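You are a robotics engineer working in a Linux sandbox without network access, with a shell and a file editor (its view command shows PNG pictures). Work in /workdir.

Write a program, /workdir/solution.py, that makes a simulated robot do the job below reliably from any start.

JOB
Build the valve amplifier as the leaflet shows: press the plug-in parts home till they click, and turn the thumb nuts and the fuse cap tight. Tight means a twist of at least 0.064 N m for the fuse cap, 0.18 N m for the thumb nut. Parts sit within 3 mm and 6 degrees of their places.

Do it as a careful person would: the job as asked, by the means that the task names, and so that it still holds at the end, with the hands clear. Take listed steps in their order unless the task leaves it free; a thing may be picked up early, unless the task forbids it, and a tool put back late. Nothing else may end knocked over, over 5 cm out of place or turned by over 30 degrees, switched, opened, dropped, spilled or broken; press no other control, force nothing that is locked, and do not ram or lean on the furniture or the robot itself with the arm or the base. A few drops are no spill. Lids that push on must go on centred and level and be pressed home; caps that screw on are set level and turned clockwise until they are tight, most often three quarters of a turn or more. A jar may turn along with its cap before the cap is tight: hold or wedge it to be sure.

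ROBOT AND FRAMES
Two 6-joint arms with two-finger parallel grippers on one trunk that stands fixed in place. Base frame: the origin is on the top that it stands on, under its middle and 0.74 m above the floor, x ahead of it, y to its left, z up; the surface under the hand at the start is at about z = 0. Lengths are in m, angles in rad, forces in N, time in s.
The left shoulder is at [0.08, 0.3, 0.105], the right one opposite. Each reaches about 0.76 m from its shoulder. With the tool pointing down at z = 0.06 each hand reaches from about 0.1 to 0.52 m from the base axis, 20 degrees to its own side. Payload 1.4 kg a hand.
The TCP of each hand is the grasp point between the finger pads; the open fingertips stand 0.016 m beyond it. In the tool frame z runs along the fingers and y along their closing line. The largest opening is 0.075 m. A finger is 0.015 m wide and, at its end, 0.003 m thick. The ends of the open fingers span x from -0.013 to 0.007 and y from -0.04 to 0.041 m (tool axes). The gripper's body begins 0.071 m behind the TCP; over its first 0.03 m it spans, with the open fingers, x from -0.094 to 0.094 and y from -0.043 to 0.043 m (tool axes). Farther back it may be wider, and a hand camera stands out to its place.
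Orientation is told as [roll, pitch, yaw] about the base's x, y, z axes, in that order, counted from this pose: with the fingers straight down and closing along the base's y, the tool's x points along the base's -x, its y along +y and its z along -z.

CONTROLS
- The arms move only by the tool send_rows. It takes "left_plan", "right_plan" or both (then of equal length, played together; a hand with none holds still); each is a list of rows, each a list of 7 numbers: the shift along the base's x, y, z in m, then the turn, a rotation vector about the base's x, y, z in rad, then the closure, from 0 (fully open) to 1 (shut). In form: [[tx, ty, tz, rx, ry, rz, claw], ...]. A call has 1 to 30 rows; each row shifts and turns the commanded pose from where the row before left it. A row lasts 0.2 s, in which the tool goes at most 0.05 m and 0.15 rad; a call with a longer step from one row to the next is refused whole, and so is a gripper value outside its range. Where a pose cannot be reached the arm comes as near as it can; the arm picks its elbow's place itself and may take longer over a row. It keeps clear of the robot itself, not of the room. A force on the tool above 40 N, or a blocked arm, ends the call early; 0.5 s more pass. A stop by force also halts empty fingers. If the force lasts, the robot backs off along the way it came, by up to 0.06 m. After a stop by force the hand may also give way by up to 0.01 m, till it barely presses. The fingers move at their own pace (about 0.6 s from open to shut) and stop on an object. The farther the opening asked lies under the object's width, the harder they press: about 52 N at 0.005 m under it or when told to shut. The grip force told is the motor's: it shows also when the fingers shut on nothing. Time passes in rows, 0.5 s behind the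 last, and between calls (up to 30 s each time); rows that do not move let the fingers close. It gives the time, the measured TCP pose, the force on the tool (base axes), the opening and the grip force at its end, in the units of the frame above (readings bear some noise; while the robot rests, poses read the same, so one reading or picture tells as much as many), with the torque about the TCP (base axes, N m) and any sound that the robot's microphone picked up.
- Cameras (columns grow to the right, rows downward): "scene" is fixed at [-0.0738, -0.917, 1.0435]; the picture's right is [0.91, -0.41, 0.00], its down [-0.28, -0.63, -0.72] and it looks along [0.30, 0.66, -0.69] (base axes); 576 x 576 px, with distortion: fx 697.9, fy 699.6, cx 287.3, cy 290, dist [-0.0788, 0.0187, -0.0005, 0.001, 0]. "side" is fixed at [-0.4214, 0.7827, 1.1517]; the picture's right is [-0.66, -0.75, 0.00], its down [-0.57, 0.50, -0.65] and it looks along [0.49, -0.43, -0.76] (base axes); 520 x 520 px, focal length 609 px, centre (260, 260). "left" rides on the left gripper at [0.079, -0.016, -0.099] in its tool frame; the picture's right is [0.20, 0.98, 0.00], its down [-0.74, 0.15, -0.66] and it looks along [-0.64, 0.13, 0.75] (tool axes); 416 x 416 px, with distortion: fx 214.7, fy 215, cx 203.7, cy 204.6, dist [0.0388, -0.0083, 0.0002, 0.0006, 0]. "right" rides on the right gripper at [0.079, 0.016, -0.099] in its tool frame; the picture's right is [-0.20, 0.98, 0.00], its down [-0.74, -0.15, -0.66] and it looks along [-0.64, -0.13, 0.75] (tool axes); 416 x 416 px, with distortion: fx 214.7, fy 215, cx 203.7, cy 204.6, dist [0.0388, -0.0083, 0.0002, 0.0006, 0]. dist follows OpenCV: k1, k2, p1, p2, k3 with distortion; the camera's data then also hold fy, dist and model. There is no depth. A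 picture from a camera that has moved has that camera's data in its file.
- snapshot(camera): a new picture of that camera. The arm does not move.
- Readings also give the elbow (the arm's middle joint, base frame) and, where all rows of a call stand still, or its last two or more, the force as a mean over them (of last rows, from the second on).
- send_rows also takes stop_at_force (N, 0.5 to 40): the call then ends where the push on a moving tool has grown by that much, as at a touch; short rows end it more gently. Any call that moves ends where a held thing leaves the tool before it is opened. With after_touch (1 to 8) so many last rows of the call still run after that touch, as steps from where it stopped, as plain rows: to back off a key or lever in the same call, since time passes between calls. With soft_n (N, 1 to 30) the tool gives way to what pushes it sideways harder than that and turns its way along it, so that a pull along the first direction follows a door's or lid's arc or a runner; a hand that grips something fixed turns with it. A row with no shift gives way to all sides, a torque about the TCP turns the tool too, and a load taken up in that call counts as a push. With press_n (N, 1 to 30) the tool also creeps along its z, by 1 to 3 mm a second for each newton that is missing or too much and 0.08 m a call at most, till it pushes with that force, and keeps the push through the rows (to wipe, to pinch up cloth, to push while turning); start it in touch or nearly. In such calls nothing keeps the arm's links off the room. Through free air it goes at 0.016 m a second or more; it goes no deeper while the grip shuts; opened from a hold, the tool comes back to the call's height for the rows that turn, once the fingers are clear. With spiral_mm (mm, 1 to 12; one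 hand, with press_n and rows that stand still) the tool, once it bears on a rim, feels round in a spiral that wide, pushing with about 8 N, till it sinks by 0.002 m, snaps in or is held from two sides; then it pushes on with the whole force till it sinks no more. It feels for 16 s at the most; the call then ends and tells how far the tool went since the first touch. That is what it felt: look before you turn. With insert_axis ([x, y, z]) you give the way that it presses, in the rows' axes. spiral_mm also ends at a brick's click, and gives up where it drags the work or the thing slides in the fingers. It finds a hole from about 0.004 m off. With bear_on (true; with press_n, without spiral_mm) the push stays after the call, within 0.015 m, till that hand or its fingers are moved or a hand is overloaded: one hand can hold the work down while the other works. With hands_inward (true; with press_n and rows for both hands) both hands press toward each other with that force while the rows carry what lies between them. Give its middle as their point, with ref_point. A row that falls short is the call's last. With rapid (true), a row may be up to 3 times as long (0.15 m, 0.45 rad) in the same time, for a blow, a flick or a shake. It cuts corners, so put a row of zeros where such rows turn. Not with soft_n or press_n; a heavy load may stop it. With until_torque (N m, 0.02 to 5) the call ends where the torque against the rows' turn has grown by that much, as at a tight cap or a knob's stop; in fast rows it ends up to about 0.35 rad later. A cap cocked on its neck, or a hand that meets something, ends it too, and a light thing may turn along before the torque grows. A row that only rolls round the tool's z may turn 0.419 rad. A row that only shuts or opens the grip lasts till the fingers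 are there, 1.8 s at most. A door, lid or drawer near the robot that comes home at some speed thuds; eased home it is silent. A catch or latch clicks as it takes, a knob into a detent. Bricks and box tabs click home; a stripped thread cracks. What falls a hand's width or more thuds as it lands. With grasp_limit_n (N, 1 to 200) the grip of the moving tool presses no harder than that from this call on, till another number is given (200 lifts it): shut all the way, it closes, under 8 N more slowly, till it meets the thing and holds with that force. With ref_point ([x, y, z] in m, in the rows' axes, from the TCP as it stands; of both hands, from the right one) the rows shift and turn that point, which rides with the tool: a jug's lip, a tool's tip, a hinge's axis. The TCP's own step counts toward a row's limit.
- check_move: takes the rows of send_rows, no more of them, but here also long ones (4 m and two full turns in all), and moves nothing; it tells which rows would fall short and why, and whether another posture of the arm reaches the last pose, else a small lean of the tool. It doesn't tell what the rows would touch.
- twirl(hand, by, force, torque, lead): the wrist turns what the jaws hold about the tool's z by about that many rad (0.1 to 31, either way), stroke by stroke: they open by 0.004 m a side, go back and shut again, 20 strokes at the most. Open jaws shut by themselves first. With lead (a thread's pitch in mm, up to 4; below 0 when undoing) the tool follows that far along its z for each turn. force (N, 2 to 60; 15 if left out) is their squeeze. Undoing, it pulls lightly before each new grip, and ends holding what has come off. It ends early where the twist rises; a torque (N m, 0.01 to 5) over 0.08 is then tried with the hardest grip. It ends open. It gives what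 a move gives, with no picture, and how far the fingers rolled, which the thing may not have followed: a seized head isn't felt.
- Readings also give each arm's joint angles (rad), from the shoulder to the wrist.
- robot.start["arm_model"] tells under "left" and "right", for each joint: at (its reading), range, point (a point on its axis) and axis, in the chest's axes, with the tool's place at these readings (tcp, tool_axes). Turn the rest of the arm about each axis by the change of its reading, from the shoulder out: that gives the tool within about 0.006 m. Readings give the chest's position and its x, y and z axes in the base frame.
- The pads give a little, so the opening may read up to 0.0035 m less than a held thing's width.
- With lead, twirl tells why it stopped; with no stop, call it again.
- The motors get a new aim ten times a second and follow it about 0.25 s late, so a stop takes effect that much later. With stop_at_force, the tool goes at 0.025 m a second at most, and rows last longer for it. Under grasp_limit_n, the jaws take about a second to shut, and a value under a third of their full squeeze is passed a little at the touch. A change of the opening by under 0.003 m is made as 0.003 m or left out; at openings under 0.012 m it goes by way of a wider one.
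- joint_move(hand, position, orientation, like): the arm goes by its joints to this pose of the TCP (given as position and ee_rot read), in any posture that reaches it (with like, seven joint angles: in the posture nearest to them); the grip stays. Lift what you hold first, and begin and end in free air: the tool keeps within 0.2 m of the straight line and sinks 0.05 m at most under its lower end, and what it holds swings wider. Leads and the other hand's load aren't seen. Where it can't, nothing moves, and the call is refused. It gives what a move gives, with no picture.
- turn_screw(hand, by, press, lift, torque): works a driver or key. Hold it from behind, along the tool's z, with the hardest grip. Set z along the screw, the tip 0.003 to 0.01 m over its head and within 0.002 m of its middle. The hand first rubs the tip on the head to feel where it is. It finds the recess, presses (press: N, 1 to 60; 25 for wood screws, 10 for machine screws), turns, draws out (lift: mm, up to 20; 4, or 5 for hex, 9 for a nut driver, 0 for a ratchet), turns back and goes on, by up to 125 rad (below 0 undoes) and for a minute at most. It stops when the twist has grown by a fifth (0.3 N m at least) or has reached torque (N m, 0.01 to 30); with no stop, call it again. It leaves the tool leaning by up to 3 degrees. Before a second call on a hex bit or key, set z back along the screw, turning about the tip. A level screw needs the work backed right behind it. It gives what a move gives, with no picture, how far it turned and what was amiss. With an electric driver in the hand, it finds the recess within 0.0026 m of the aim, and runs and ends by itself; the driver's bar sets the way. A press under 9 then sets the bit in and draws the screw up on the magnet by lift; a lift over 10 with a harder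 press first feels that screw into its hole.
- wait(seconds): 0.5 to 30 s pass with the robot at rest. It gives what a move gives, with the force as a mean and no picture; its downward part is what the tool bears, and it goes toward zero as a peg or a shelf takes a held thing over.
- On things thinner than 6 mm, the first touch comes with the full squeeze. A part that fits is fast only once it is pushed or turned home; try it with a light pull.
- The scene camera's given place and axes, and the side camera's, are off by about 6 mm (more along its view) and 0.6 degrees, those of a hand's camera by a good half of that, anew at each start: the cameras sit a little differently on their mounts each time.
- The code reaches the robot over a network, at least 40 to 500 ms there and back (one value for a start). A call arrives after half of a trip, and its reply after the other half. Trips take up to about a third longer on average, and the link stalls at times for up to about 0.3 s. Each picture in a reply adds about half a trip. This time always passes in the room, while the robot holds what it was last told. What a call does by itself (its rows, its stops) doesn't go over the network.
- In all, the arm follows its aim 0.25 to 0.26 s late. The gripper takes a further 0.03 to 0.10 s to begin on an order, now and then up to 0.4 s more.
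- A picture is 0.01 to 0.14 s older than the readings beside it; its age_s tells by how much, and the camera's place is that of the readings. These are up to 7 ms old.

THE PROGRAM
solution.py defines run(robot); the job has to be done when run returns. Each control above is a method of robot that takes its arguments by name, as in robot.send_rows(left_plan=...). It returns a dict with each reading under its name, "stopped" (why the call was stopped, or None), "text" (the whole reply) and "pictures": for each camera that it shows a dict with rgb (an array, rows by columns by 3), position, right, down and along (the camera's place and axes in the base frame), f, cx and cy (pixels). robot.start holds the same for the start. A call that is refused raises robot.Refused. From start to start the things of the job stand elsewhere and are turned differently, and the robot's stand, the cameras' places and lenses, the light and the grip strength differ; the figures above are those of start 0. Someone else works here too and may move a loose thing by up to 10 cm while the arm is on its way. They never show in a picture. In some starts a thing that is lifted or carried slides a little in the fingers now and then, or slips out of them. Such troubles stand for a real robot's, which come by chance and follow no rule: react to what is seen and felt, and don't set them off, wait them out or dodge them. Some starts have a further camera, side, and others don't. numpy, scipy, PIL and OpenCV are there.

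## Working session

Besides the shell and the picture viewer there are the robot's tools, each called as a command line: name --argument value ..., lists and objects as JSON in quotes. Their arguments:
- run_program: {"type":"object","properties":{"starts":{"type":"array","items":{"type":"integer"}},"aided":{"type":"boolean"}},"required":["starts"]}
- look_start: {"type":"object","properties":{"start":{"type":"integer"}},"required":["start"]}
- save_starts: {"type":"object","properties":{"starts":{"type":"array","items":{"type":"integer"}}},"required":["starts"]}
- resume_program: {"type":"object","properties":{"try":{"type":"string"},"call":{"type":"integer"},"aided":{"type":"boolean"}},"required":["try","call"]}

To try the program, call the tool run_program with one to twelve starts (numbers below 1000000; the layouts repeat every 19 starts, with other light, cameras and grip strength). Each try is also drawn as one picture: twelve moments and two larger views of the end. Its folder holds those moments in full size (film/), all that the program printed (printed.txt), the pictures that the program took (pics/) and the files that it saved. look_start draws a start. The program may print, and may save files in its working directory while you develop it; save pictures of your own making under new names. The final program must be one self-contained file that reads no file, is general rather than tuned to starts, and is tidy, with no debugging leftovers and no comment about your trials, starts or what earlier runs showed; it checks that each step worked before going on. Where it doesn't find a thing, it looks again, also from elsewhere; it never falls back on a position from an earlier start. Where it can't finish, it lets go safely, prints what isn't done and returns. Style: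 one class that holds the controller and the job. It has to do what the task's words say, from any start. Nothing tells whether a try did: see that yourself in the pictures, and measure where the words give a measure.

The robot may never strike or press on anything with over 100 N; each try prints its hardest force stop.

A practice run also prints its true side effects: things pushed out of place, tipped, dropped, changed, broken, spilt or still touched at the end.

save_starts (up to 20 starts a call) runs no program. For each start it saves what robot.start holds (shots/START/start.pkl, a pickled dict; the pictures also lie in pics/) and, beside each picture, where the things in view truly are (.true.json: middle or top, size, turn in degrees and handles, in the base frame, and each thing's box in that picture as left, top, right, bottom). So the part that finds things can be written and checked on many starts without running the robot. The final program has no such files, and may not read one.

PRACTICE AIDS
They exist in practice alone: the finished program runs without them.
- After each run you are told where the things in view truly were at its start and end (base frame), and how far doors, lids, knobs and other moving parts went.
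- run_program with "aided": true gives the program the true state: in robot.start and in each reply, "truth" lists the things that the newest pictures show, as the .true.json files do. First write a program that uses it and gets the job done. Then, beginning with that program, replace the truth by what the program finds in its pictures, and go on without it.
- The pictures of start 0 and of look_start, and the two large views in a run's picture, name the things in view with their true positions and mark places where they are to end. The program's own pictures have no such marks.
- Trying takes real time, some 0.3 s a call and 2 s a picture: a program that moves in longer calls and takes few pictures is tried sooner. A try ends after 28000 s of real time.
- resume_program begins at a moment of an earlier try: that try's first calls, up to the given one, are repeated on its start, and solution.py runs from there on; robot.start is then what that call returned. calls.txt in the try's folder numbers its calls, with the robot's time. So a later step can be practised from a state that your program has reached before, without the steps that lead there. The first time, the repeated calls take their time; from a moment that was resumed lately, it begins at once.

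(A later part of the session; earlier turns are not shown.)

```bash
cd /workdir; cat src/40_plan.py
```

```text
# ---------------------------------------------------------------- planning and calibration

LEVERS = np.array([.5, .6, .45, .28, .22, .14])     # how far each joint moves the hand at most, per radian


def between(a, b, step=.02):
    """Postures from a to b, so near together that nothing on the arm jumps by more than step."""
    return np.linspace(a, b, int(np.linalg.norm((b - a) * LEVERS) * 1.3 / step) + 2)


def find_way(free, start, goal, random):
    """Corners of a way from one posture to another on which free(postures) holds, or None."""
    def clear(a, b):
        return free(between(a, b)).all()

    def trace(tree, index):
        return [] if index is None else trace(tree, tree[index][1]) + [tree[index][0]]

    def grow(tree, target):
        index = int(np.argmin([np.linalg.norm((q - target) * LEVERS) for q, _ in tree]))
        line = between(tree[index][0], target)
        count = int(np.argmin(np.r_[free(line), False]))
        if count == len(line) or count > 2:
            tree.append((line[count - 1 if count == len(line) else count - 2], index))
        return count == len(line)

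    if clear(start, goal):
        return [start, goal]
    trees = [(start, None)], [(goal, None)]
    for attempt in range(300):
        first, second = trees[attempt % 2], trees[1 - attempt % 2]
        target = start + (goal - start) * random.random() + random.normal(size=6) * min(.25 + attempt / 80, .9)
        grow(first, np.clip(target - [0, .25, .15, 0, 0, 0], LOWER + .1, UPPER - .1))
        if grow(second, first[-1][0]):
            way = trace(trees[0], len(trees[0]) - 1) + trace(trees[1], len(trees[1]) - 1)[-2::-1]
            for _ in range(2):
                dense = [q for a, b in zip(way, way[1:]) for q in between(a, b, .12)[:-1]] + way[-1:]
                way, index = dense[:1], 0
                while index < len(dense) - 1:
                    index = next(k for k in range(len(dense) - 1, index, -1) if k == index + 1 or clear(dense[index], dense[k]))
                    way.append(dense[index])
                way.reverse()
            return way
    return None


def rows_along(hand, aims, pace=1.):
    """Rows that take the commanded joint angles through these aims, starting and ending gently."""
    def rows(q):
        T = link_frames(pose(None, ROOT[hand]), q)[:, 6]
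        return np.c_[np.diff(T[:, :3, 3], axis=0),
                     Rotation.from_matrix(T[1:, :3, :3] @ T[:-1, :3, :3].transpose(0, 2, 1)).as_rotvec()]

    aims = np.vstack([between(a, b, .01)[:-1] for a, b in zip(aims, aims[1:])] + [aims[-1]])
    fine = rows(aims)
    needed = np.max([np.linalg.norm(fine[:, :3], axis=1) / .048, np.linalg.norm(fine[:, 3:], axis=1) / .145,
                     abs(np.diff(aims, axis=0)).max(1) / .25], axis=0)
    time = np.r_[0, np.cumsum(needed / pace + 1e-9)]
    for count in itertools.count(1):
        steps = np.minimum(np.minimum(np.arange(count), np.arange(count)[::-1]) + 1, 2.5) / 2.5
        if steps.sum() >= time[-1]:
            marks = np.r_[0, steps.cumsum()] * time[-1] / steps.sum()
            return list(rows(np.array([np.interp(marks, time, joint) for joint in aims.T]).T))


def grasp(height, lean=0., depth=0.):
    """The tool in a part's frame: it points at the axis at this height, leans from it, and stays back by depth."""
    return shift(z=height) @ turn(Y, lean) @ DOWN @ shift(z=-depth)


def turns(count=24):
    return np.array([turn(Z, angle) for angle in np.arange(count) * 2 * np.pi / count])


def shifts(direction, lengths):
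    return np.array([pose(None, direction * length) for length in lengths])


def spins(kind, count=30):
    """The turns about its z that leave a part as it is."""
    return turns(2 if kind == "guard" else count)


def top_grasps(kind):
    """Grasps along a part's axis, leaning more or less, and what each costs."""
    leans = np.array([0, -8, 8, -15, 16, 24, 32]) * DEG
    offsets = np.array([0, -30, 30, -58, 58, -85, 85] if kind == "guard" else [0]) * MM
    return (np.array([shift(x) @ grasp(PARTS[kind].hold, lean) for x in offsets for lean in leans]),
            np.add.outer((offsets / .05) ** 2, 5 * abs(leans)).ravel())


def meeting_grasps(giver, grip, kind, grasps, costs):
    """The taker's grasps with its fingers across the giver's, so that each hand centres the part one way, and their costs."""
    def hand_at(hand, T, stages):
        balls = [robot_balls(hand, np.tile(T @ shift(z=-back), (7, 1, 1)), PARTS[kind].width + spare) for back, spare in stages]
        return [np.concatenate([part[len(LINK_BALLS):] for part in parts]) for parts in zip(*balls)]

    across = math.atan2(grip[1, 1], grip[1, 0])
    grasps = np.vstack([turn(Z, across + half) @ grasps for half in (0, np.pi)])
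    costs = np.tile(np.array(costs, float), 2)
    giving = hand_at(giver, np.eye(4), ((0, 0), (0, .014), (.012, .014), (.03, .014)))
    for k, held in enumerate(grasps):
        centres, radii = hand_at(OTHER[giver], grip @ held, ((0, 0), (0, .022), (.02, .022)))
        gaps = (cdist(centres, giving[0]) - giving[1]).min(1) - radii
        costs[k] += np.inf if gaps.min() < MM else (np.maximum(1 - gaps / (.004 + radii), 0) ** 2).sum() / 6
    return grasps, costs


def side_grasps(heights, tilts, rolls, skews=(0,)):
    """Grasps across a lying part, whose x is up, and what each costs. A tilt is an angle and whether the hand is turned round."""
    options = list(itertools.product(heights, tilts, rolls, skews))
    return (np.array([shift(z=height) @ turn(X, skew * DEG) @ turn(Z, roll * DEG) @ grasp(0, (90 + tilt) * DEG) @ turn(Z, np.pi * back)
                      for height, (tilt, back), roll, skew in options]),
            np.array([(tilt / 50) ** 2 + (roll / 20) ** 2 + (skew / 18) ** 2 for _, (tilt, _), roll, skew in options]))


def lying(kind):
    """The pose of a round part that lies at the origin, along x."""
    radius, _, middle = SHAPES[kind].half
    return along(X, radius * Z, Z) @ shift(z=-middle)


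def tipped(kind, angle):
    """The pose of a part that is tipped by an angle from the way it rests, and touches the mat."""
    T = turn(Y, angle) @ (lying(kind) if PARTS[kind].inset else np.eye(4))
    balls = balls_of(thing(kind, T))
    return shift(z=(balls[:, 3] - apply(T, balls[:, :3])[:, 2]).max() * (angle != 0)) @ T


def at_rest(item):
    """The pose in which a part that is let go on the mat comes to rest."""
    axis = item.T[:3, 2]
    if PARTS[item.kind].inset or (item.kind != "guard" and abs(axis[2]) < .5):
        rest, height = along(axis * [1, 1, 0], centre(item), Z), item.shape.half[0]
    else:
        rest, height = along(np.sign(axis[2]) * Z, centre(item), item.T[:3, 0]), item.shape.half[2]
    rest[2, 3] = height
    return rest @ shift(*-item.shape.middle)


@functools.lru_cache(None)
def foot_grasps(giver, kind):
    """Grasps by the foot of a lying part, and what each costs together with each top grasp of the other hand."""
    grasps, costs = side_grasps([PARTS[kind].inset], [(0, 0), (15, 0), (-15, 0), (28, 0), (30, 1), (40, 1)], (0, -10, 10, -20, 20))
    held = grasps @ shifts(-Z, clear_of_mat(lying(kind) @ grasps, PARTS[kind].width + .022))
    tops = top_grasps(kind)[0]
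    meetings = np.array([meeting_grasps(giver, inverse(T), kind, tops, np.zeros(len(tops)))[1] for T in held])
    return grasps, costs[:, None] + meetings.reshape(len(held), 2, -1).min(1) / 2


def all_round(kind, grasps, costs):
    """These grasps from all sides."""
    return (spins(kind)[:, None] @ grasps).reshape(-1, 4, 4), np.tile(costs, len(spins(kind)))


def any_grasps(item):
    """Grasps that are good enough to move a part to a better spot."""
    middle = item.shape.middle[2]
    if item.kind == "guard":
        return all_round(item.kind, *top_grasps(item.kind))
    if lies(item):
        heights = middle + max(middle - 14 * MM, 0) * np.array([0, -.5, .5, -1, 1])
        grasps, costs = side_grasps(heights, itertools.product(range(-50, 51, 10), (0, 1)), range(-32, 33, 8), (0, -25, 25, -42, 42))
        return grasps, costs + np.repeat(abs(heights - middle) * 15, len(costs) // 5)
    leans = np.arange(-60, 61, 5)
    grasps = np.array([grasp(max(middle, 2 * middle - 16 * MM), lean * DEG, 4 * MM) for lean in leans])
    return all_round(item.kind, grasps if item.T[2, 2] > 0 else shift(z=2 * middle) @ turn(X, np.pi) @ grasps, (leans / 35) ** 2)


def clear_of_mat(tools, width, gap=1.5 * MM):
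    """How far each tool pose has to stay back for its fingers to keep a gap from the mat."""
    fingers = FINGER_BALLS[:9] + [0, width / 2, 0, 0]
    fingers = np.vstack([fingers, fingers * [1, -1, 1, 1]])
    lowest = (tools[:, 2, :3] @ fingers[:, :3].T - fingers[:, 3]).min(1) + tools[:, 2, 3]
    return np.maximum(gap - lowest, 0) / -tools[:, 2, 2]


# What differs between an arm and its readings: the root's pose, the joints' zeros, the camera's seat, and sag.
MOUNT = {"left": from_twist([-.5987, -.4877, 1.3038, .079, -.0164, -.0994]),
         "right": from_twist([-.5147, -.6322, 1.6907, .079, .0164, -.0994])}
MODEL_SPREAD = np.array([.012] * 3 + [.008] * 3 + [.02] * 3 + [.05] * 3 + [.004] * 3 + [.002, .002, .006]
                        + [1e-6, .05, .05, .15, .15, .15])
CHASSIS_SPREAD = np.array([.02, .02, .02])          # turn, x, y
VIEW_NOISE = np.array([.0012] * 3 + [.0003] * 3)    # of a camera's pose, beyond the model


def arm_model(hand, values):
    return Record(root=pose(None, ROOT[hand]) @ from_twist(values[:6]), zero=values[6:12],
                  mount=MOUNT[hand] @ from_twist(values[12:18]), sag=values[18:])


def true_angles(model, motor, way=0):
    return motor + model.zero + model.sag * gravity_load(model.root, motor) - BACKLASH * way


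def motor_angles(model, q, way=0):
    return q - model.zero - model.sag * gravity_load(model.root, q - model.zero) + BACKLASH * way


def seen_from(frame, axes, points):
    """Twists in a frame of turns about these lines."""
    R = frame[:3, :3]
    return np.c_[axes @ R, np.cross(axes, frame[:3, 3] - points) @ R].T


def camera_slopes(hand, values, motor, way, chassis):
    """A hand camera's pose, and how it moves against the chassis with both arms' models and the chassis' pose."""
    model = arm_model(hand, values.reshape(-1)[:48].reshape(2, 24)[HANDS.index(hand)])
    frames = link_frames(model.root, true_angles(model, motor, way))
    T = frames[6] @ model.mount
    joints = seen_from(T, *joint_lines(frames))
    slides = np.r_[np.zeros((3, 3)), T[:3, :3].T]
    own = np.hstack([seen_from(T, np.eye(3), ROOT[hand]), slides, joints, np.eye(6), joints * gravity_load(model.root, motor)])
    both = [own, 0 * own] if hand == "left" else [0 * own, own]
    return T, np.hstack(both + [-seen_from(T, Z[None], chassis[:3, 3]), -slides[:, :2]])


def view_weight(told):
    """Information on a camera's pose from its picture, less what the model of the arm cannot follow."""
    return np.linalg.inv(np.linalg.inv(told + np.eye(6)) + np.diag(VIEW_NOISE ** 2))


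def fit_models(sights, guess, values):
    """Both arms' models and the chassis' pose from sights of it; gives the values, that pose and their covariance."""
    prior = 1 / np.r_[MODEL_SPREAD, MODEL_SPREAD, CHASSIS_SPREAD] ** 2
    for round_ in range(5):
        chassis = shift(*values[49:]) @ guess @ turn(Z, values[48])
        H, g = np.diag(prior), -prior * values
        for sight in sights:
            T, J = camera_slopes(sight.hand, values, sight.motor, sight.way, chassis)
            error = to_twist(inverse(T) @ chassis @ sight.T)
            weight = sight.weight / (1 + (round_ > 1) * error @ sight.weight @ error / 30)
            H, g = H + J.T @ weight @ J, g + J.T @ weight @ error
        values = values + np.linalg.solve(H, g)
    return values, shift(*values[49:]) @ guess @ turn(Z, values[48]), np.linalg.inv(H)
```

```bash
cd /workdir; cat src/50_control.py
```

```text
PARKED = {hand: np.array([.5 * SIDE[hand], -.35, 1.55, 1.2, 0, 0]) for hand in HANDS}
ASIDE = {hand: np.array([2.2 * SIDE[hand], -.25, 1.5, 1.4, 0, 0]) for hand in HANDS}
FRICTION = np.array([.8, 2.7, 2.3, 7, 7.5, 8.5]) * 1e-3      # how far each joint trails its command
STIFFNESS = np.array([450, 450, 450, 10, 10, 10])            # N m per radian


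class Builder:
    """The controller of both arms, and the job."""

    def __init__(self, robot):
        self.robot = robot
        self.random = np.random.default_rng(0)
        self.things = [thing("stand", np.eye(4)), thing("bases", np.eye(4))]
        self.mats = dict.fromkeys(robot.start["pictures"], MAT)
        self.cameras = {name: given_pose(picture) for name, picture in robot.start["pictures"].items() if name not in HANDS}
        self.lenses = {name: lens_of(picture) for name, picture in robot.start["pictures"].items()}
        self.arms = {hand: Record(model=arm_model(hand, np.zeros(24)), trim=np.eye(4), motor=None, way=np.zeros(6),
                                  claw=0., load=None, grip=None) for hand in HANDS}
        self.clicked, self.fitted, self.in_work, self.parked, self.misses = False, {}, None, PARKED, []
        self.reply = self.read(robot.start)
        for arm in self.arms.values():
            arm.aim = arm.motor

    # ------------------------------------------------------------ the state of the arms

    def read(self, reply):
        self.clicked |= "snap" in reply["text"] or "click" in reply["text"]
        for hand, arm in self.arms.items():
            j, s = reply[hand + "_joint angles"], -SIDE[hand]
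            motor = np.array([s * j[0], j[1], j[3], j[4], s * (np.pi / 2 - j[5]), s * j[6]])
            R = Rotation.from_euler("xyz", reply[hand + "_ee_rot"]).as_matrix()
            from_pose = joint_angles(pose(None, ROOT[hand]), pose(R @ DOWN[:3, :3], reply[hand + "_position"]))
            if (abs(from_pose - motor) < .02).all():
                motor = (motor + from_pose) / 2
            if arm.motor is not None:
                arm.way = np.where(abs(motor - arm.motor) > .003, np.sign(motor - arm.motor), arm.way)
            arm.motor, arm.width = motor, reply[hand + "_width"]
            arm.force, arm.torque = np.array(reply[hand + "_contact_force"]), np.array(reply[hand + "_ft_torque"])
            if arm.load:
                arm.load.T = self.tool(hand) @ arm.grip
        return reply

    def posture(self, hand):
        arm = self.arms[hand]
        return true_angles(arm.model, arm.motor, arm.way)

    def root(self, hand):
        return self.arms[hand].trim @ self.arms[hand].model.root

    def tool(self, hand):
        return link_frames(self.root(hand), self.posture(hand))[6]

    def reach(self, hand, T):
        return joint_angles(self.root(hand), T)

    def reach_or_fail(self, hand, T):
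        q = self.reach(hand, T)
        if np.isnan(q).any():
            raise RuntimeError(f"out of the {hand} arm's reach")
        return q

    def leant(self, hand, T):
        """The pose leant outward about its TCP by as little as the arm's reach and limits ask."""
        axis = np.cross(unit((T[:3, 3] - ROOT[hand]) * [1, 1, 0]), Z)
        poses = np.array([pose(turn(axis, angle * DEG)[:3, :3] @ T[:3, :3], T[:3, 3]) for angle in range(0, 31, 2)])
        return poses[np.minimum(joint_margin(self.reach(hand, poses) - self.arms[hand].model.zero), .04).argmax()]

    def balls(self, hand, q=None, width=None, load=None):
        q = self.posture(hand) if q is None else q
        return robot_balls(hand, link_frames(self.root(hand), q), self.arms[hand].width if width is None else width, load)

    def load_balls(self, item, grip):
        if item is None:
            return None
        balls = balls_of(item)
        return np.c_[apply(grip, balls[:, :3]), balls[:, 3]]

    def surroundings(self, skip=()):
        """The solids that stand about, without the loads and the things to skip."""
        skip = [id(item) for item in list(skip) + [arm.load for arm in self.arms.values()]]
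        return solids_of([item for item in self.things if id(item) not in skip])

    def gaps(self, hand, postures, solids, width=None, load=None, other=None, floor=0.):
        """Distance of each of the arm's balls from the mat, the solids, the arm and other balls; -1 out of reach."""
        postures = np.asarray(postures)
        valid = joint_margin(postures - self.arms[hand].model.zero) > 0
        centres, radii = self.balls(hand, postures[valid], width, load)
        links = len(LINK_BALLS)
        least = np.minimum(gap_to_solids(centres, radii, solids), centres[..., 2] - radii - floor * (radii < .005))
        own = np.linalg.norm(centres[:, links:, None] - centres[:, None, :12], axis=-1) - radii[links:, None] - radii[:12]
        least[:, links:] = np.minimum(least[:, links:], own.min(2) - .004)
        if other is not None:
            apart = (cdist(centres.reshape(-1, 3), other[0]) - other[1]).min(1)
            least = np.minimum(least, apart.reshape(least.shape) - radii)
        gaps = np.full(postures.shape[:-1] + (len(radii) - 3,), -1.)
        gaps[valid] = least[:, 3:]
        return gaps

    def clearance(self, *arguments, **options):
        return self.gaps(*arguments, **options).min(-1)

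    def is_clear(self, hand, postures, margin):
        """Whether these postures keep a margin from everything, with the other arm parked."""
        return self.clearance(hand, postures, self.surroundings(), other=self.other_balls(hand, self.parked)) > margin

    def other_balls(self, hand, postures=None):
        """The other arm's balls, with the room that the robot wants round its links."""
        other = self.arms[OTHER[hand]]
        centres, radii = self.balls(OTHER[hand], postures and postures[OTHER[hand]], load=self.load_balls(other.load, other.grip))
        return centres, radii + np.pad(np.where(np.arange(len(LINK_BALLS)) < 4, .004, .025), (0, len(radii) - len(LINK_BALLS)))

    # ------------------------------------------------------------ moving

    def send(self, hand, rows, **options):
        """Plays rows of shifts and turns with the hand's present closure; tells whether they ran to their end."""
        rows = [[float(v) for v in row] + [float(self.arms[hand].claw)] for row in rows]
        for first in range(0, len(rows), 30):
            self.reply = self.read(self.robot.send_rows(**{hand + "_plan": rows[first:first + 30]}, **options))
            if self.reply["stopped"]:
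                return False
        return True

    def drive(self, hand, *legs, pace=1., rest=0, touch=False, **options):
        """Goes through legs of postures, leading each joint by what its friction takes.

        In free air the command is then known from where the arm got to; in touch it is kept as it was given.
        """
        arm = self.arms[hand]
        aim, way, rows = arm.aim, arm.way, []
        at = true_angles(arm.model, aim - way * FRICTION, way)
        for leg in legs:
            aims = [aim]
            for q in leg:
                moves = abs(q - at) > FRICTION / 3
                way, at = np.where(moves, np.sign(q - at), way), np.where(moves, q, at)
                aims.append(motor_angles(arm.model, at, way) + way * FRICTION)
            aim, rows = aims[-1], rows + rows_along(hand, aims, pace)
        done = self.send(hand, rows + [np.zeros(6)] * rest, **options)
        if not done:
            arm.aim = arm.motor
        else:
            arm.way, arm.aim = way, aim if touch else arm.motor + way * FRICTION
        return done

    def travel(self, hand, goal, margin=.012, rest=0):
        """Goes round everything to a posture; nearer than margin only at the ends, or where there is no other way."""
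        arm = self.arms[hand]
        solids, load, balls = self.surroundings(), self.load_balls(arm.load, arm.grip), self.other_balls(hand)
        ends = np.clip([self.posture(hand), goal], LOWER + arm.model.zero + .002, UPPER + arm.model.zero - .002)
        if not abs(ends[1] - goal).max() < .03:
            raise RuntimeError(f"out of the {hand} arm's reach")
        width = max(arm.width, OPEN * (1 - arm.claw))
        room = self.clearance(hand, ends, solids, width, load, balls)

        def free(postures):
            away = np.linalg.norm((postures[:, None] - ends) * LEVERS, axis=-1)
            needed = care * np.minimum(margin, ((room - .002) / care + .1 * away).min(1))
            return self.clearance(hand, postures, solids, width, load, balls) > needed

        for care in (1, .6, .3):
            way = find_way(free, *ends, self.random)
            if way:
                break
        else:
            raise RuntimeError(f"no free way for the {hand} arm")
        if not self.drive(hand, *[[q] for q in way[1:]], rest=rest):
            raise RuntimeError(f"the {hand} arm was stopped: {self.reply['stopped']}")
        if np.linalg.norm((self.posture(hand) - ends[1]) * LEVERS) > .1:
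            raise RuntimeError(f"the {hand} arm fell short")

    def park(self, hand):
        if abs(self.posture(hand) - self.parked[hand]).max() > .1:
            self.travel(hand, self.parked[hand], .02)

    def line(self, hand, start, end, step=.015):
        """Postures that take the tool straight from one pose to another."""
        motion = to_twist(inverse(start) @ end)
        count = int(max(np.linalg.norm(motion[3:]) / step, np.linalg.norm(motion[:3]) / .14)) + 1
        return self.reach_or_fail(hand, np.array([start @ from_twist(motion * k / count) for k in range(1, count + 1)]))

    def glide(self, hand, T, step=.015, **options):
        return self.drive(hand, self.line(hand, self.tool(hand), T, step), **options)

    def settle(self, hand, T, tip=0., within=.7 * MM, tries=3):
        """Corrects the tool till the point that lies tip beyond it rests where this pose puts it, or bears on something."""
        for _ in range(tries):
            q, now = self.posture(hand), self.tool(hand)
            point, error = apply(now, tip * Z), apply(T, tip * Z) - apply(now, tip * Z)
            if error[2] < 0 and self.arms[hand].force[2] > 12:
                break
            if np.linalg.norm(to_twist(inverse(now) @ T)[:3]) > 1.2 * DEG or np.linalg.norm(error) > 5 * MM:
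                self.glide(hand, T, rest=1)
            elif np.linalg.norm(error) > within:
                axes, points = joint_lines(link_frames(self.root(hand), q))
                q[:3] += np.linalg.solve(np.cross(axes, point - points)[:3].T, error)
                self.drive(hand, [q], rest=1)

    def bear(self, hand, T, force, tip=None, pace=.15):
        """Goes to a pose with the joints led so far that a point of the tool, or the held part's foot, pushes with a force."""
        q = self.reach_or_fail(hand, T)
        axes, points = joint_lines(link_frames(self.root(hand), q))
        tip = self.arms[hand].grip[:, 3] if tip is None else tip
        lead = np.cross(axes, (T @ tip)[:3] - points) @ force / STIFFNESS
        return self.drive(hand, [np.clip(q + lead, LOWER - .01, UPPER + .01)], pace=pace, rest=1, touch=True)

    def set_fingers(self, hand, width, **options):
        self.arms[hand].claw = float(np.clip(1 - width / OPEN, 0, 1))
        self.send(hand, [np.zeros(6)], **options)

    # ------------------------------------------------------------ looking

    def look(self, camera):
        picture = self.robot.snapshot(camera=camera)["pictures"][camera]
        T = self.tool(camera) @ self.arms[camera].model.mount if camera in HANDS else self.cameras[camera]
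        centres, radii = (np.concatenate(part) for part in zip(*map(self.balls, HANDS)))
        lens, image = lens_of(picture), cv2.GaussianBlur(picture["rgb"].astype(np.float32), (0, 0), .6)
        mask = free_of(lens, len(image), apply(inverse(T), centres), radii)
        mask[int(.69 * len(mask)):] *= camera not in HANDS
        self.mats[camera] = mat_tint(image, mask, self.mats[camera])
        return Record(image=image, lens=lens, T=T, mask=mask, mat=self.mats[camera])

    def look_from(self, hand, posture, margin=.015):
        self.park(OTHER[hand])
        self.travel(hand, posture, margin, rest=2)
        return self.look(hand)

    def about(self, item):
        """The things that may show beside this one."""
        return [other for other in self.things if other is not item and other.kind not in ("room", "bases")]

    def lookouts(self, hand, lowest, count, farthest=.48):
        """Postures drawn by chance that keep the hand above a height, and its camera's poses there."""
        q = self.random.uniform([-2, -.7, .7, .2, -.9, -1.9], [2, 1.1, 2.6, 1.4, .9, 1.9], (count, 6))
        frames = link_frames(self.root(hand), q)
        cameras = frames[:, 6] @ self.arms[hand].model.mount
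        good = (frames[:, 6, 2, 3] > lowest) & (cameras[:, 2, 3] > lowest + .02) & (frames[:, 6, 2, 2] < -.2)
        good &= (frames[:, 6, 0, 3] > .02) & (frames[:, 6, 0, 3] < farthest)
        return q[good], cameras[good]

    def in_sight(self, hand, cameras, points):
        """Points in the frames of these camera poses, and whether they show beyond the fingers."""
        local = (points.reshape(-1, 3) - cameras[:, None, :3, 3]) @ cameras[:, :3, :3]
        local = local.reshape(len(cameras), *points.shape)
        u, v = np.moveaxis(local[..., :2] / np.maximum(local[..., 2:], 1e-3), -1, 0)
        return local, (abs(u) < .85) & (v > -.85) & ((v < -.15) | ((u > -.25) & (u < .15) & (v < .3)))

    def find_chassis(self):
        """Finds the chassis and the table roughly in the fixed cameras."""
        for swing in (1, 0, -1):
            for hand in HANDS:
                self.drive(hand, [PARKED[hand] * [swing, 1, 1, 1, 1, 1]])
            for camera in self.cameras:
                view = self.look(camera)
                fits = [fit_edges(thing("chassis", T), [view], [], T, [.01, .01, .1, .03, .03, .005], (8, 5, 3, 2, 2))
                        for T in chassis_guesses(view)]
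                best = max(fits, key=lambda fit: fit.share * fit.count)
                if best.share > .55 and best.count > 300:
                    self.chassis = thing("chassis", planar(*best.T[:2, 3], math.atan2(best.T[1, 0], best.T[0, 0])))
                    self.room = thing("room", shift(y=table_middle(view)))
                    self.things += [self.chassis, self.room]
                    self.things += [thing("leaflet", self.room.T @ shift(.53, .12 * side) @ LEAFLET_LEAN) for side in BOTH]
                    return
        raise RuntimeError("the chassis is not to be seen")

    def calibrate(self, count=10):
        """Learns how each arm truly stands, and where the chassis is, from views of it in many postures."""
        guess, sights = self.chassis.T, []
        values, _, covariance = fit_models(sights, guess, np.zeros(51))
        marks = plane_grid((-.15, -.1), (.16, .11), .05, PLATE * MM).reshape(-1, 3)
        for hand in HANDS:
            for _ in range(2 * count):
                seen = sum(sight.hand == hand for sight in sights)
                if seen == count:
                    break
                self.travel(hand, self.best_lookout(hand, apply(self.chassis.T, marks), values, covariance, seen),
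                            .035 if seen < 3 else .02, rest=2)
                view, arm = self.look(hand), self.arms[hand]
                J = camera_slopes(hand, values, arm.motor, arm.way, self.chassis.T)[1]
                doubt = J @ covariance @ J.T
                T = self.chassis.T
                if np.trace(doubt[:3, :3]) > .015 ** 2:
                    T = search_edges(view, self.chassis, [], view.T, 1.5 * doubt, self.random)
                fit = fit_edges(thing("chassis", T), [view], [], view.T, [.05] * 3 + [.02] * 3, (12, 8, 5, 3, 2, 2))
                if fit.share > .55 and fit.count > 150:
                    sights.append(Record(hand=hand, motor=arm.motor, way=arm.way, T=inverse(fit.T) @ view.T,
                                         weight=view_weight(fit.told * 100 / fit.count)))
                    values, self.chassis.T, covariance = fit_models(sights, guess, values)
                    for name, own in zip(HANDS, values[:48].reshape(2, 24)):
                        self.arms[name].model = arm_model(name, own)
            else:
                raise RuntimeError(f"the {hand} camera does not make out the chassis")
            self.travel(hand, PARKED[hand], .02)

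    def best_lookout(self, hand, marks, values, covariance, seen):
        """A clear posture not far off whose view of the marks would tell much about the arm."""
        postures, cameras = self.lookouts(hand, .19 if seen < 3 else .155, 20000)
        local, shown = self.in_sight(hand, cameras, marks)
        worth = (shown / np.linalg.norm(local, axis=-1)).sum(1) * (shown.mean(1) > (.7 if seen < 2 else .4))
        some = self.random.permutation(np.argsort(-worth)[:150])[:80]
        some = some[self.clearance(hand, postures[some], self.surroundings(), other=self.balls(OTHER[hand])) > .04]
        gains = []
        for k in some:
            points = local[k][shown[k]]
            g = np.vstack([np.c_[np.tile(axis, (len(points), 1)), -points[:, :2] @ axis / points[:, 2]] / points[:, 2:]
                           for axis in np.eye(2)]) * self.lenses[hand].f[0]
            slopes = np.c_[np.cross(np.vstack([points, points]), g), g]
            J = camera_slopes(hand, values, postures[k], 0, self.chassis.T)[1]
            gain = np.linalg.slogdet(np.eye(6) + view_weight(slopes.T @ slopes) @ J @ covariance @ J.T)[1]
            gains.append(gain - 2 * np.linalg.norm((postures[k] - self.posture(hand)) * LEVERS))
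        if not gains:
            raise RuntimeError(f"the {hand} camera cannot get a view of the chassis")
        return postures[some[int(np.argmax(gains))]]
```

```bash
cd /workdir; cat src/60_handle.py
```

```text
    # ------------------------------------------------------------ taking and passing on

    def rate_lines(self, hand, lines, width, skip=(), slack=False):
        """What speaks against each of these lines of tool poses: tight gaps and joints near their limits.

        A plan keeps a little in reserve; with slack, that is used up.
        """
        q = self.reach(hand, lines)
        room = joint_margin(q - self.arms[hand].model.zero).min(-1)
        rates, some = np.full(len(lines), np.inf), room > (0 if slack else .04)
        links = [part[:len(LINK_BALLS)] for part in self.other_balls(hand, self.parked)]
        gaps = self.gaps(hand, q[some], self.surroundings(skip), width, other=links, floor=-.006).min(-2)
        crowding = (np.maximum(1 - gaps / .008, 0) ** 2).sum(-1) / 3
        rates[some] = np.where(gaps.min(-1) > -.003 * slack, crowding + 2 * np.maximum(1 - room[some] / .25, 0) ** 2, np.inf)
        return rates

    def plan_pick(self, hand, item, grasps, costs, slack=False):
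        """The best way to take a thing from where it is, unlike those that failed: its cost, the grasp and the opening."""
        best, lift = Record(hand=hand, cost=np.inf), LIFT / (1 + slack)
        for T in (miss.T for miss in self.misses if miss.hand == hand):
            costs = costs + 4 * np.exp(-(((item.T @ grasps - T) / [.8, .8, .8, .04]) ** 2).sum((1, 2)))
        for spare, cost in ((.022, 0), (.014, .3), (.008, .9), (.042, 1.)):
            width = min(PARTS[item.kind].width + spare, OPEN)
            back = clear_of_mat(item.T @ grasps, width, item.floor + min(1.5 * MM, item.shape.half[0] / 5))
            held = grasps @ shifts(-Z, back)
            rates = costs + cost + (np.maximum(back - .007, 0) / .005) ** 2
            skew = abs(held[:, 2, 1])
            fair = np.nonzero((back < .0135) & (width * np.sqrt(1 - skew ** 2) > PARTS[item.kind].width + .034 * skew + .002))[0]
            for some in np.array_split(fair[np.argsort(rates[fair])], len(fair) // 200 + 1):
                some = some[rates[some] < best.cost]
                if len(some):
                    tools = (item.T @ held[some])[:, None]
                    lines = np.concatenate([tools @ shifts(-Z, (0, .015, .045)), shift(z=lift) @ tools], 1)
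                    totals = rates[some] + self.rate_lines(hand, lines, width, [item], slack)
                    if totals.min() < best.cost:
                        best = Record(hand=hand, cost=totals.min(), held=held[some[totals.argmin()]], width=width, lift=lift)
        return best

    def rate_place(self, hand, kind, tools, slack=False):
        """What speaks against fitting a part with these poses of the tool, which are given for the part at height zero."""
        spec = PARTS[kind]
        heights = np.linspace(spec.seat, max(spec.over + .014, spec.seat + clearing(kind)), 5)
        lines = shifts(Z, heights) @ tools[..., None, :, :]
        return self.rate_lines(hand, lines.reshape(-1, 5, 4, 4), spec.width + .012, slack=slack).reshape(tools.shape[:-2])

    def plan_route(self, item, fits):
        """The best way to take a part such that it gets to its place; fits tells what each top grasp costs there."""
        plans = [Record(cost=np.inf)]
        for hand in HANDS:
            if item.T[2, 2] > .7:
                plans.append(self.plan_pick(hand, item, *all_round(item.kind, top_grasps(item.kind)[0], fits[hand])))
            elif lies(item) and PARTS[item.kind].inset:
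                grasps, costs = foot_grasps(hand, item.kind)
                plans.append(self.plan_pick(hand, item, grasps, (costs + fits[OTHER[hand]]).min(1)))
        return min(plans, key=lambda plan: plan.cost)

    def close_on(self, hand, item):
        """Shuts the fingers on a part, which centres it between them and turns it square to them."""
        arm, spec = self.arms[hand], PARTS[item.kind]
        self.set_fingers(hand, 0, grasp_limit_n=200)
        if abs(arm.width - spec.width) > .004:
            raise RuntimeError(f"the {hand} hand missed the {item.kind}")
        grip, flat = inverse(self.tool(hand)) @ item.T, np.array([1, 0, 1])
        pinched = -grip[:3, 3] @ grip[:3, 2]
        grip = along(grip[:3, 2] * flat, apply(grip, pinched * Z) * flat, grip[:3, 0] * (flat if item.kind == "guard" else 1))
        arm.load, arm.grip, arm.taken = item, *[grip @ shift(z=-pinched)] * 2

    def close_in(self, hand, T):
        """Takes the open fingers slowly round a part."""
        done = self.glide(hand, T @ shift(z=-.003), rest=1, stop_at_force=25)
        if done:
            self.settle(hand, T)
        if not done or np.linalg.norm((self.tool(hand) - T)[:3, 3]) > .006:
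            raise RuntimeError(f"something is in the way of the {hand} hand")

    def locate(self, item, view):
        """Measures in a close view where a part is; tells whether it is still there."""
        others, doubt, before = self.about(item), .004, centre(item)
        if item.kind == "fuse" and not lies(item):
            rack = next(other for other in others if other.kind == "rack")
            fit = fit_edges(rack, [view], self.about(rack), item.T, [0, 0, .02, .004, .004, .001], (8, 5, 3, 2))
            self.note("rack", item.kind, fit)
            if fit.share < .4:
                return False
            rack.T, item.T, doubt = fit.T, fit.T @ FUSE_IN_RACK, .0005
        elif item.kind != "guard":
            match = refine(item, [view], others)
            self.note("locate", item.kind, (round(match.density, 2), round(match.seen, 2)))
            if match.density < .4:
                return False
        fit = fit_edges(item, [view], others, pose(None, centre(item)),
                        [0, 0, .1 * (lies(item) or item.kind == "guard"), doubt, doubt, .0005], (8, 5, 3, 2))
        self.note("pick fit", item.kind, fit)
        item.T = fit.T
        # One view leaves the distance open: share what it has found between the part's place and the arm's height.
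        ray = unit(centre(item) - view.T[:3, 3])
        weights = ray / np.array([.004, .004, .0015]) ** 2
        item.T = pose(None, ray * np.clip((before - centre(item)) @ weights / (ray @ weights), -.006, .006)) @ item.T
        return item.kind != "guard" or fit.share > .4

    def pick_up(self, item, plan):
        """Takes a part as planned, unless it turns out to rest another way; tells whether it did."""
        hand, arm = plan.hand, self.arms[plan.hand]
        arm.claw = 1 - plan.width / OPEN
        self.misses.append(Record(hand=hand, T=item.T @ plan.held))
        view = self.look_from(hand, self.reach(hand, item.T @ plan.held @ shift(z=-.045)), .012)
        if not self.locate(item, view):
            raise RuntimeError(f"the {item.kind} is not where it was")
        T = true_rest(item, view, self.about(item)) if item.kind in SHORT else item.T
        if angle_between(T[:3, 2], item.T[:3, 2]) > .4:
            self.note("other way up", item.kind, (round(item.T[2, 2]), round(T[2, 2])))
            item.T = T
            self.misses.pop()
            return False
        self.close_in(hand, item.T @ plan.held)
        if centre(item)[2] < item.floor + 4.5 * MM:
            self.touch_ground(hand)
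        self.close_on(hand, item)
        self.misses.pop()
        self.glide(hand, shift(z=plan.lift) @ self.tool(hand), rest=2)
        self.check_load(hand, self.look(hand))
        return True

    def touch_ground(self, hand):
        """Lets the fingertips down till they rest on what a thin part lies on."""
        T = self.tool(hand)
        self.lower(hand, shift(z=-T[2, 3]) @ T, T[2, 3] - .006)
        self.drive(hand, [self.posture(hand)], pace=.3)

    def holds(self, hand):
        arm = self.arms[hand]
        return arm.load is not None and abs(arm.width - PARTS[arm.load.kind].width) < .004

    def check_load(self, hand, view):
        """Measures how the part sits in the fingers, and objects if it has slid or swung in them. Glass shows too faintly."""
        arm, tool = self.arms[hand], self.tool(hand)
        item, pads = arm.load, tool @ shift(z=.008)
        if not self.holds(hand):
            raise RuntimeError(f"the {item.kind} slipped out of the {hand} hand")
        if PARTS[item.kind].glass:
            return

        def fit_from(motion, swing, slide):
            start = thing(item.kind, pads @ motion @ shift(z=-.008) @ arm.taken)
            return fit_edges(start, [view], self.about(item), pads, [.01, swing, .01, slide, .0007, slide], (8, 5, 3, 2))

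        fit, slid = fit_from(np.eye(4), .02, .0012), False
        self.note("in hand", item.kind, fit)
        if fit.share < .3:
            fits = [fit_from(motion @ turn(Y, angle * DEG), .1, .003) for angle in range(-60, 61, 15)
                    for motion in shifts(unit(-tool[2, :3] * [1, 0, 1]), (0, .008, .016))]
            best = max(fits, key=lambda other: other.share * min(other.count, 60))
            gains = [match_colours(thing(item.kind, either.T), [view], self.about(item)).gain for either in (fit, best)]
            if best.share > fit.share + .25 and gains[1] > 1.15 * gains[0] + 120:
                fit, slid = best, True
        item.T, arm.grip = fit.T, inverse(tool) @ fit.T
        if slid:
            raise RuntimeError(f"the {item.kind} has slid in the {hand} hand")

    def plan_meeting(self, giver, grasps, costs):
        """The giver's posture and the taker's grasp for passing a part on in the air, rather over the mat than the work."""
        taker, arm = OTHER[giver], self.arms[giver]
        width, links = PARTS[arm.load.kind].width, len(LINK_BALLS)
        grasps, costs = meeting_grasps(giver, arm.grip, arm.load.kind, grasps, costs)
        some = np.nonzero(np.isfinite(costs))[0]
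        q = self.random.uniform(LOWER + .25, UPPER - .25, (60000, 6))
        q[:, 0] = -SIDE[giver] * self.random.uniform(.2, 1.6, len(q))
        tools = link_frames(self.root(giver), q)[:, 6]
        x, y, z = tools[:, :3, 3].T
        good = (x > .1) & (x < .48) & (abs(y) < .2) & (z > .1) & (z < .33)
        q, tools = q[good], tools[good]
        poses = tools[:, None] @ arm.grip @ grasps[some]
        room = np.minimum(*[joint_margin(self.reach(taker, poses @ shift(z=-back))) for back in (0, .045)])
        room = np.minimum(room, joint_margin(self.reach(giver, tools @ shift(z=-.04)))[:, None])
        far = np.linalg.norm((q - self.posture(giver)) * LEVERS, axis=1)
        aside = gap_to_solids(tools[:, :3, 3] * [1, 1, 0] + .03 * Z, 0, solids_of([self.chassis]), .08)
        rates = costs[some] + (far + 3 * tools[:, 2, 3] - 10 * aside)[:, None] - 2 * np.minimum(room, .35)
        rates[room < .15] = np.inf
        solids, load = self.surroundings(), self.load_balls(arm.load, arm.grip)
        for index in np.argsort(rates, axis=None)[:400]:
            i, k = np.unravel_index(index, rates.shape)
            if np.isinf(rates[i, k]):
                break
            give = self.reach(giver, tools[i] @ shifts(-Z, (0, .04)))
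            take = self.reach(taker, poses[i, k] @ shifts(-Z, (0, .045)))
            if self.clearance(giver, give, solids, width, load).min() > .025 < self.clearance(taker, take, solids).min():
                (a, r), (b, s) = self.balls(giver, give[0]), self.balls(taker, take[0])
                apart = cdist(a, b) - r[:, None] - s
                if min(apart[:links].min(), apart[:, :links].min()) > .035:
                    return q[i], grasps[some[k]]
        raise RuntimeError(f"the hands cannot meet to pass on the {arm.load.kind}")

    def hand_over(self, giver, grasps, costs):
        taker, item = OTHER[giver], self.arms[giver].load
        posture, held = self.plan_meeting(giver, grasps, costs)
        self.park(taker)
        self.travel(giver, posture, rest=1)
        self.check_load(giver, self.look(giver))
        way = self.reach(taker, item.T @ held @ shifts(-Z, (0, .02, .045)))
        for spare in (.04, .034, .028, .022):
            width = min(PARTS[item.kind].width + spare, OPEN)
            if self.clearance(taker, way, self.surroundings(), width, other=self.balls(giver)).min() > .004:
                break
        self.note("spare", item.kind, spare)
        self.arms[taker].claw = 1 - width / OPEN
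        self.travel(taker, way[-1], rest=2)
        self.close_in(taker, item.T @ held)
        self.close_on(taker, item)
        self.let_go(giver, self.tool(giver) @ shift(z=-.04))
        self.check_load(taker, self.look(taker))

    def let_go(self, hand, away, spare=.014):
        arm = self.arms[hand]
        arm.load = None
        self.set_fingers(hand, min(arm.width + spare, OPEN))
        self.glide(hand, away)

    def plan_spot(self, hand, tilt, fits):
        """The tool's pose that sets the held part down, tipped by tilt, on a free spot of the mat, or None.

        With fits, it is a spot from which the part gets on best.
        """
        arm = self.arms[hand]
        kind = arm.load.kind
        width, balls, solids = PARTS[kind].width + .014, balls_of(arm.load), self.surroundings()
        holds = tipped(kind, tilt) @ spins(kind) @ inverse(arm.grip)
        holds = holds[(holds[:, 2, 2] < -.5) & (abs(holds[:, 2, 1]) < .4)]
        if not len(holds):
            return None
        sunk = clear_of_mat(holds, width)
        holds = shifts(Z, sunk) @ holds
        spots = self.mat_grid(.02, 0, .08).reshape(-1, 3)
        apart = cdist(spots, [ROOT[hand], ROOT[OTHER[hand]], .1 * Z])
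        spots = spots[(spots[:, 0] < .45) & (apart[:, 0] < .55) & (apart.min(1) > .2)]
        spots = np.array([planar(x, y, self.random.uniform(0, 2 * np.pi)) for x, y, _ in spots])
        poses = spots @ tipped(kind, 0)
        centres = balls[:, :3] @ poses[:, :3, :3].transpose(0, 2, 1) + poses[:, None, :3, 3]
        rim = (np.diff(TABLE, axis=0) / 2 - abs(centres[..., :2] - self.room.T[:2, 3] - TABLE.mean(0))).min(2)
        room = np.minimum(gap_to_solids(centres, balls[:, 3], solids, .06), rim - .045).min(1)
        best = Record(cost=np.inf, T=None)
        for count, k in enumerate(np.argsort(self.random.random(len(poses)) * .06 - room)[:300]):
            if best.cost < 1.5 + count / 40:
                break
            if room[k] > .012:
                tools = (spots[k] @ holds)[:, None]
                lines = np.concatenate([shifts(Z, (0, .015, .04)) @ tools, tools @ shift(z=-.04)], 1)
                rates = self.rate_lines(hand, lines, width) + ((sunk - sunk.min()) / (1.5 * MM)) ** 2
                if rates.min() < best.cost:
                    cost = rates.min() + 20 * (.06 - room[k]) + (self.plan_route(thing(kind, poses[k]), fits).cost if fits else 0)
                    if cost < best.cost:
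                        best = Record(cost=cost, T=tools[rates.argmin(), 0])
        self.note("spot", kind, (round(best.cost, 1), count, round(tilt / DEG)))
        return best.T

    def set_down(self, hand, fits=None):
        """Puts the held part on the mat as it rests best; where the grasp does not allow that, tipped as little as can be."""
        item = self.arms[hand].load
        self.park(OTHER[hand])
        tilts = np.array([0, 20, -20, 35, -35, 48, -48] + [90, -90, 180, 150, -150] * (item.kind != "guard")) * DEG
        options = itertools.product(tilts, (fits, None) if fits else (None,))
        T = next((T for option in options for T in [self.plan_spot(hand, *option)] if T is not None), None)
        if T is None:
            raise RuntimeError(f"no room on the mat for the {item.kind}")
        self.travel(hand, self.reach(hand, shift(z=.04) @ T))
        if self.glide(hand, T, pace=.2, rest=1, stop_at_force=20):
            self.settle(hand, T, tries=1)
        if self.tool(hand)[2, 3] > T[2, 3] + .022:
            raise RuntimeError(f"the {item.kind} does not get down to the mat")
        rest = at_rest(item)
        self.let_go(hand, self.tool(hand) @ shift(z=-.04))
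        item.T, item.floor = rest, 0.

    def relay(self, item, fits):
        """Moves a part to a spot from which it gets to its place; a short one that has fallen over is stood up on the way."""
        for slack in (False, True):
            self.parked = {hand: (ASIDE if slack and self.is_clear(hand, [ASIDE[hand]], .03) else PARKED)[hand] for hand in HANDS}
            plan = min((self.plan_pick(hand, item, *any_grasps(item), slack) for hand in HANDS), key=lambda plan: plan.cost)
            self.note("relay", item.kind, (plan.hand, round(plan.cost, 1)))
            if plan.cost < (np.inf if slack else 4):
                fallen = item.T[2, 2] < .7 and not PARTS[item.kind].inset
                if not self.pick_up(item, plan):
                    return None
                if fallen:
                    self.hand_over(plan.hand, *top_grasps(item.kind))
                    item.stood_up = True
                return self.set_down(OTHER[plan.hand] if fallen else plan.hand, fits)
        raise RuntimeError(f"no hand gets hold of the {item.kind}")

    def fetch(self, kind, place):
        """Gets a part into a hand that can fit it, and gives that hand."""
        grasps, costs = top_grasps(kind)
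        for arm in self.arms.values():
            arm.trim = np.eye(4)
        for slack in (False, True):
            fits = {hand: costs + self.rate_place(hand, kind, place @ spins(kind)[:, None] @ grasps, slack).min(0) for hand in HANDS}
            least = min(fit.min() for fit in fits.values())
            if np.isfinite(least):
                break
        else:
            raise RuntimeError(f"no hand has room at the {kind}'s place")
        self.note("fits", kind, {hand: (int(fit.argmin()), round(fit.min(), 1)) for hand, fit in fits.items()})
        for moves in range(10):
            self.parked = PARKED
            if not self.loose(kind):
                self.survey()
            if not self.loose(kind):
                raise RuntimeError(f"no {kind} is to be seen")
            plan, item = min(((self.plan_route(item, fits), item) for item in self.loose(kind)), key=lambda pair: pair[0].cost)
            self.in_work = item
            self.note("route", kind, (getattr(plan, "hand", None), round(plan.cost, 1)))
            unsure = lies(item) and PARTS[kind].inset and not item.known_end
            if unsure and self.inspect(item):
                continue
            passing = lies(item)
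            if unsure or plan.cost > least + 3 + moves:
                self.relay(item, fits)
            elif self.pick_up(item, plan):
                if passing:
                    self.hand_over(plan.hand, grasps, fits[OTHER[plan.hand]])
                return OTHER[plan.hand] if passing else plan.hand
        raise RuntimeError(f"the {kind} does not get into a fitting grasp")
```

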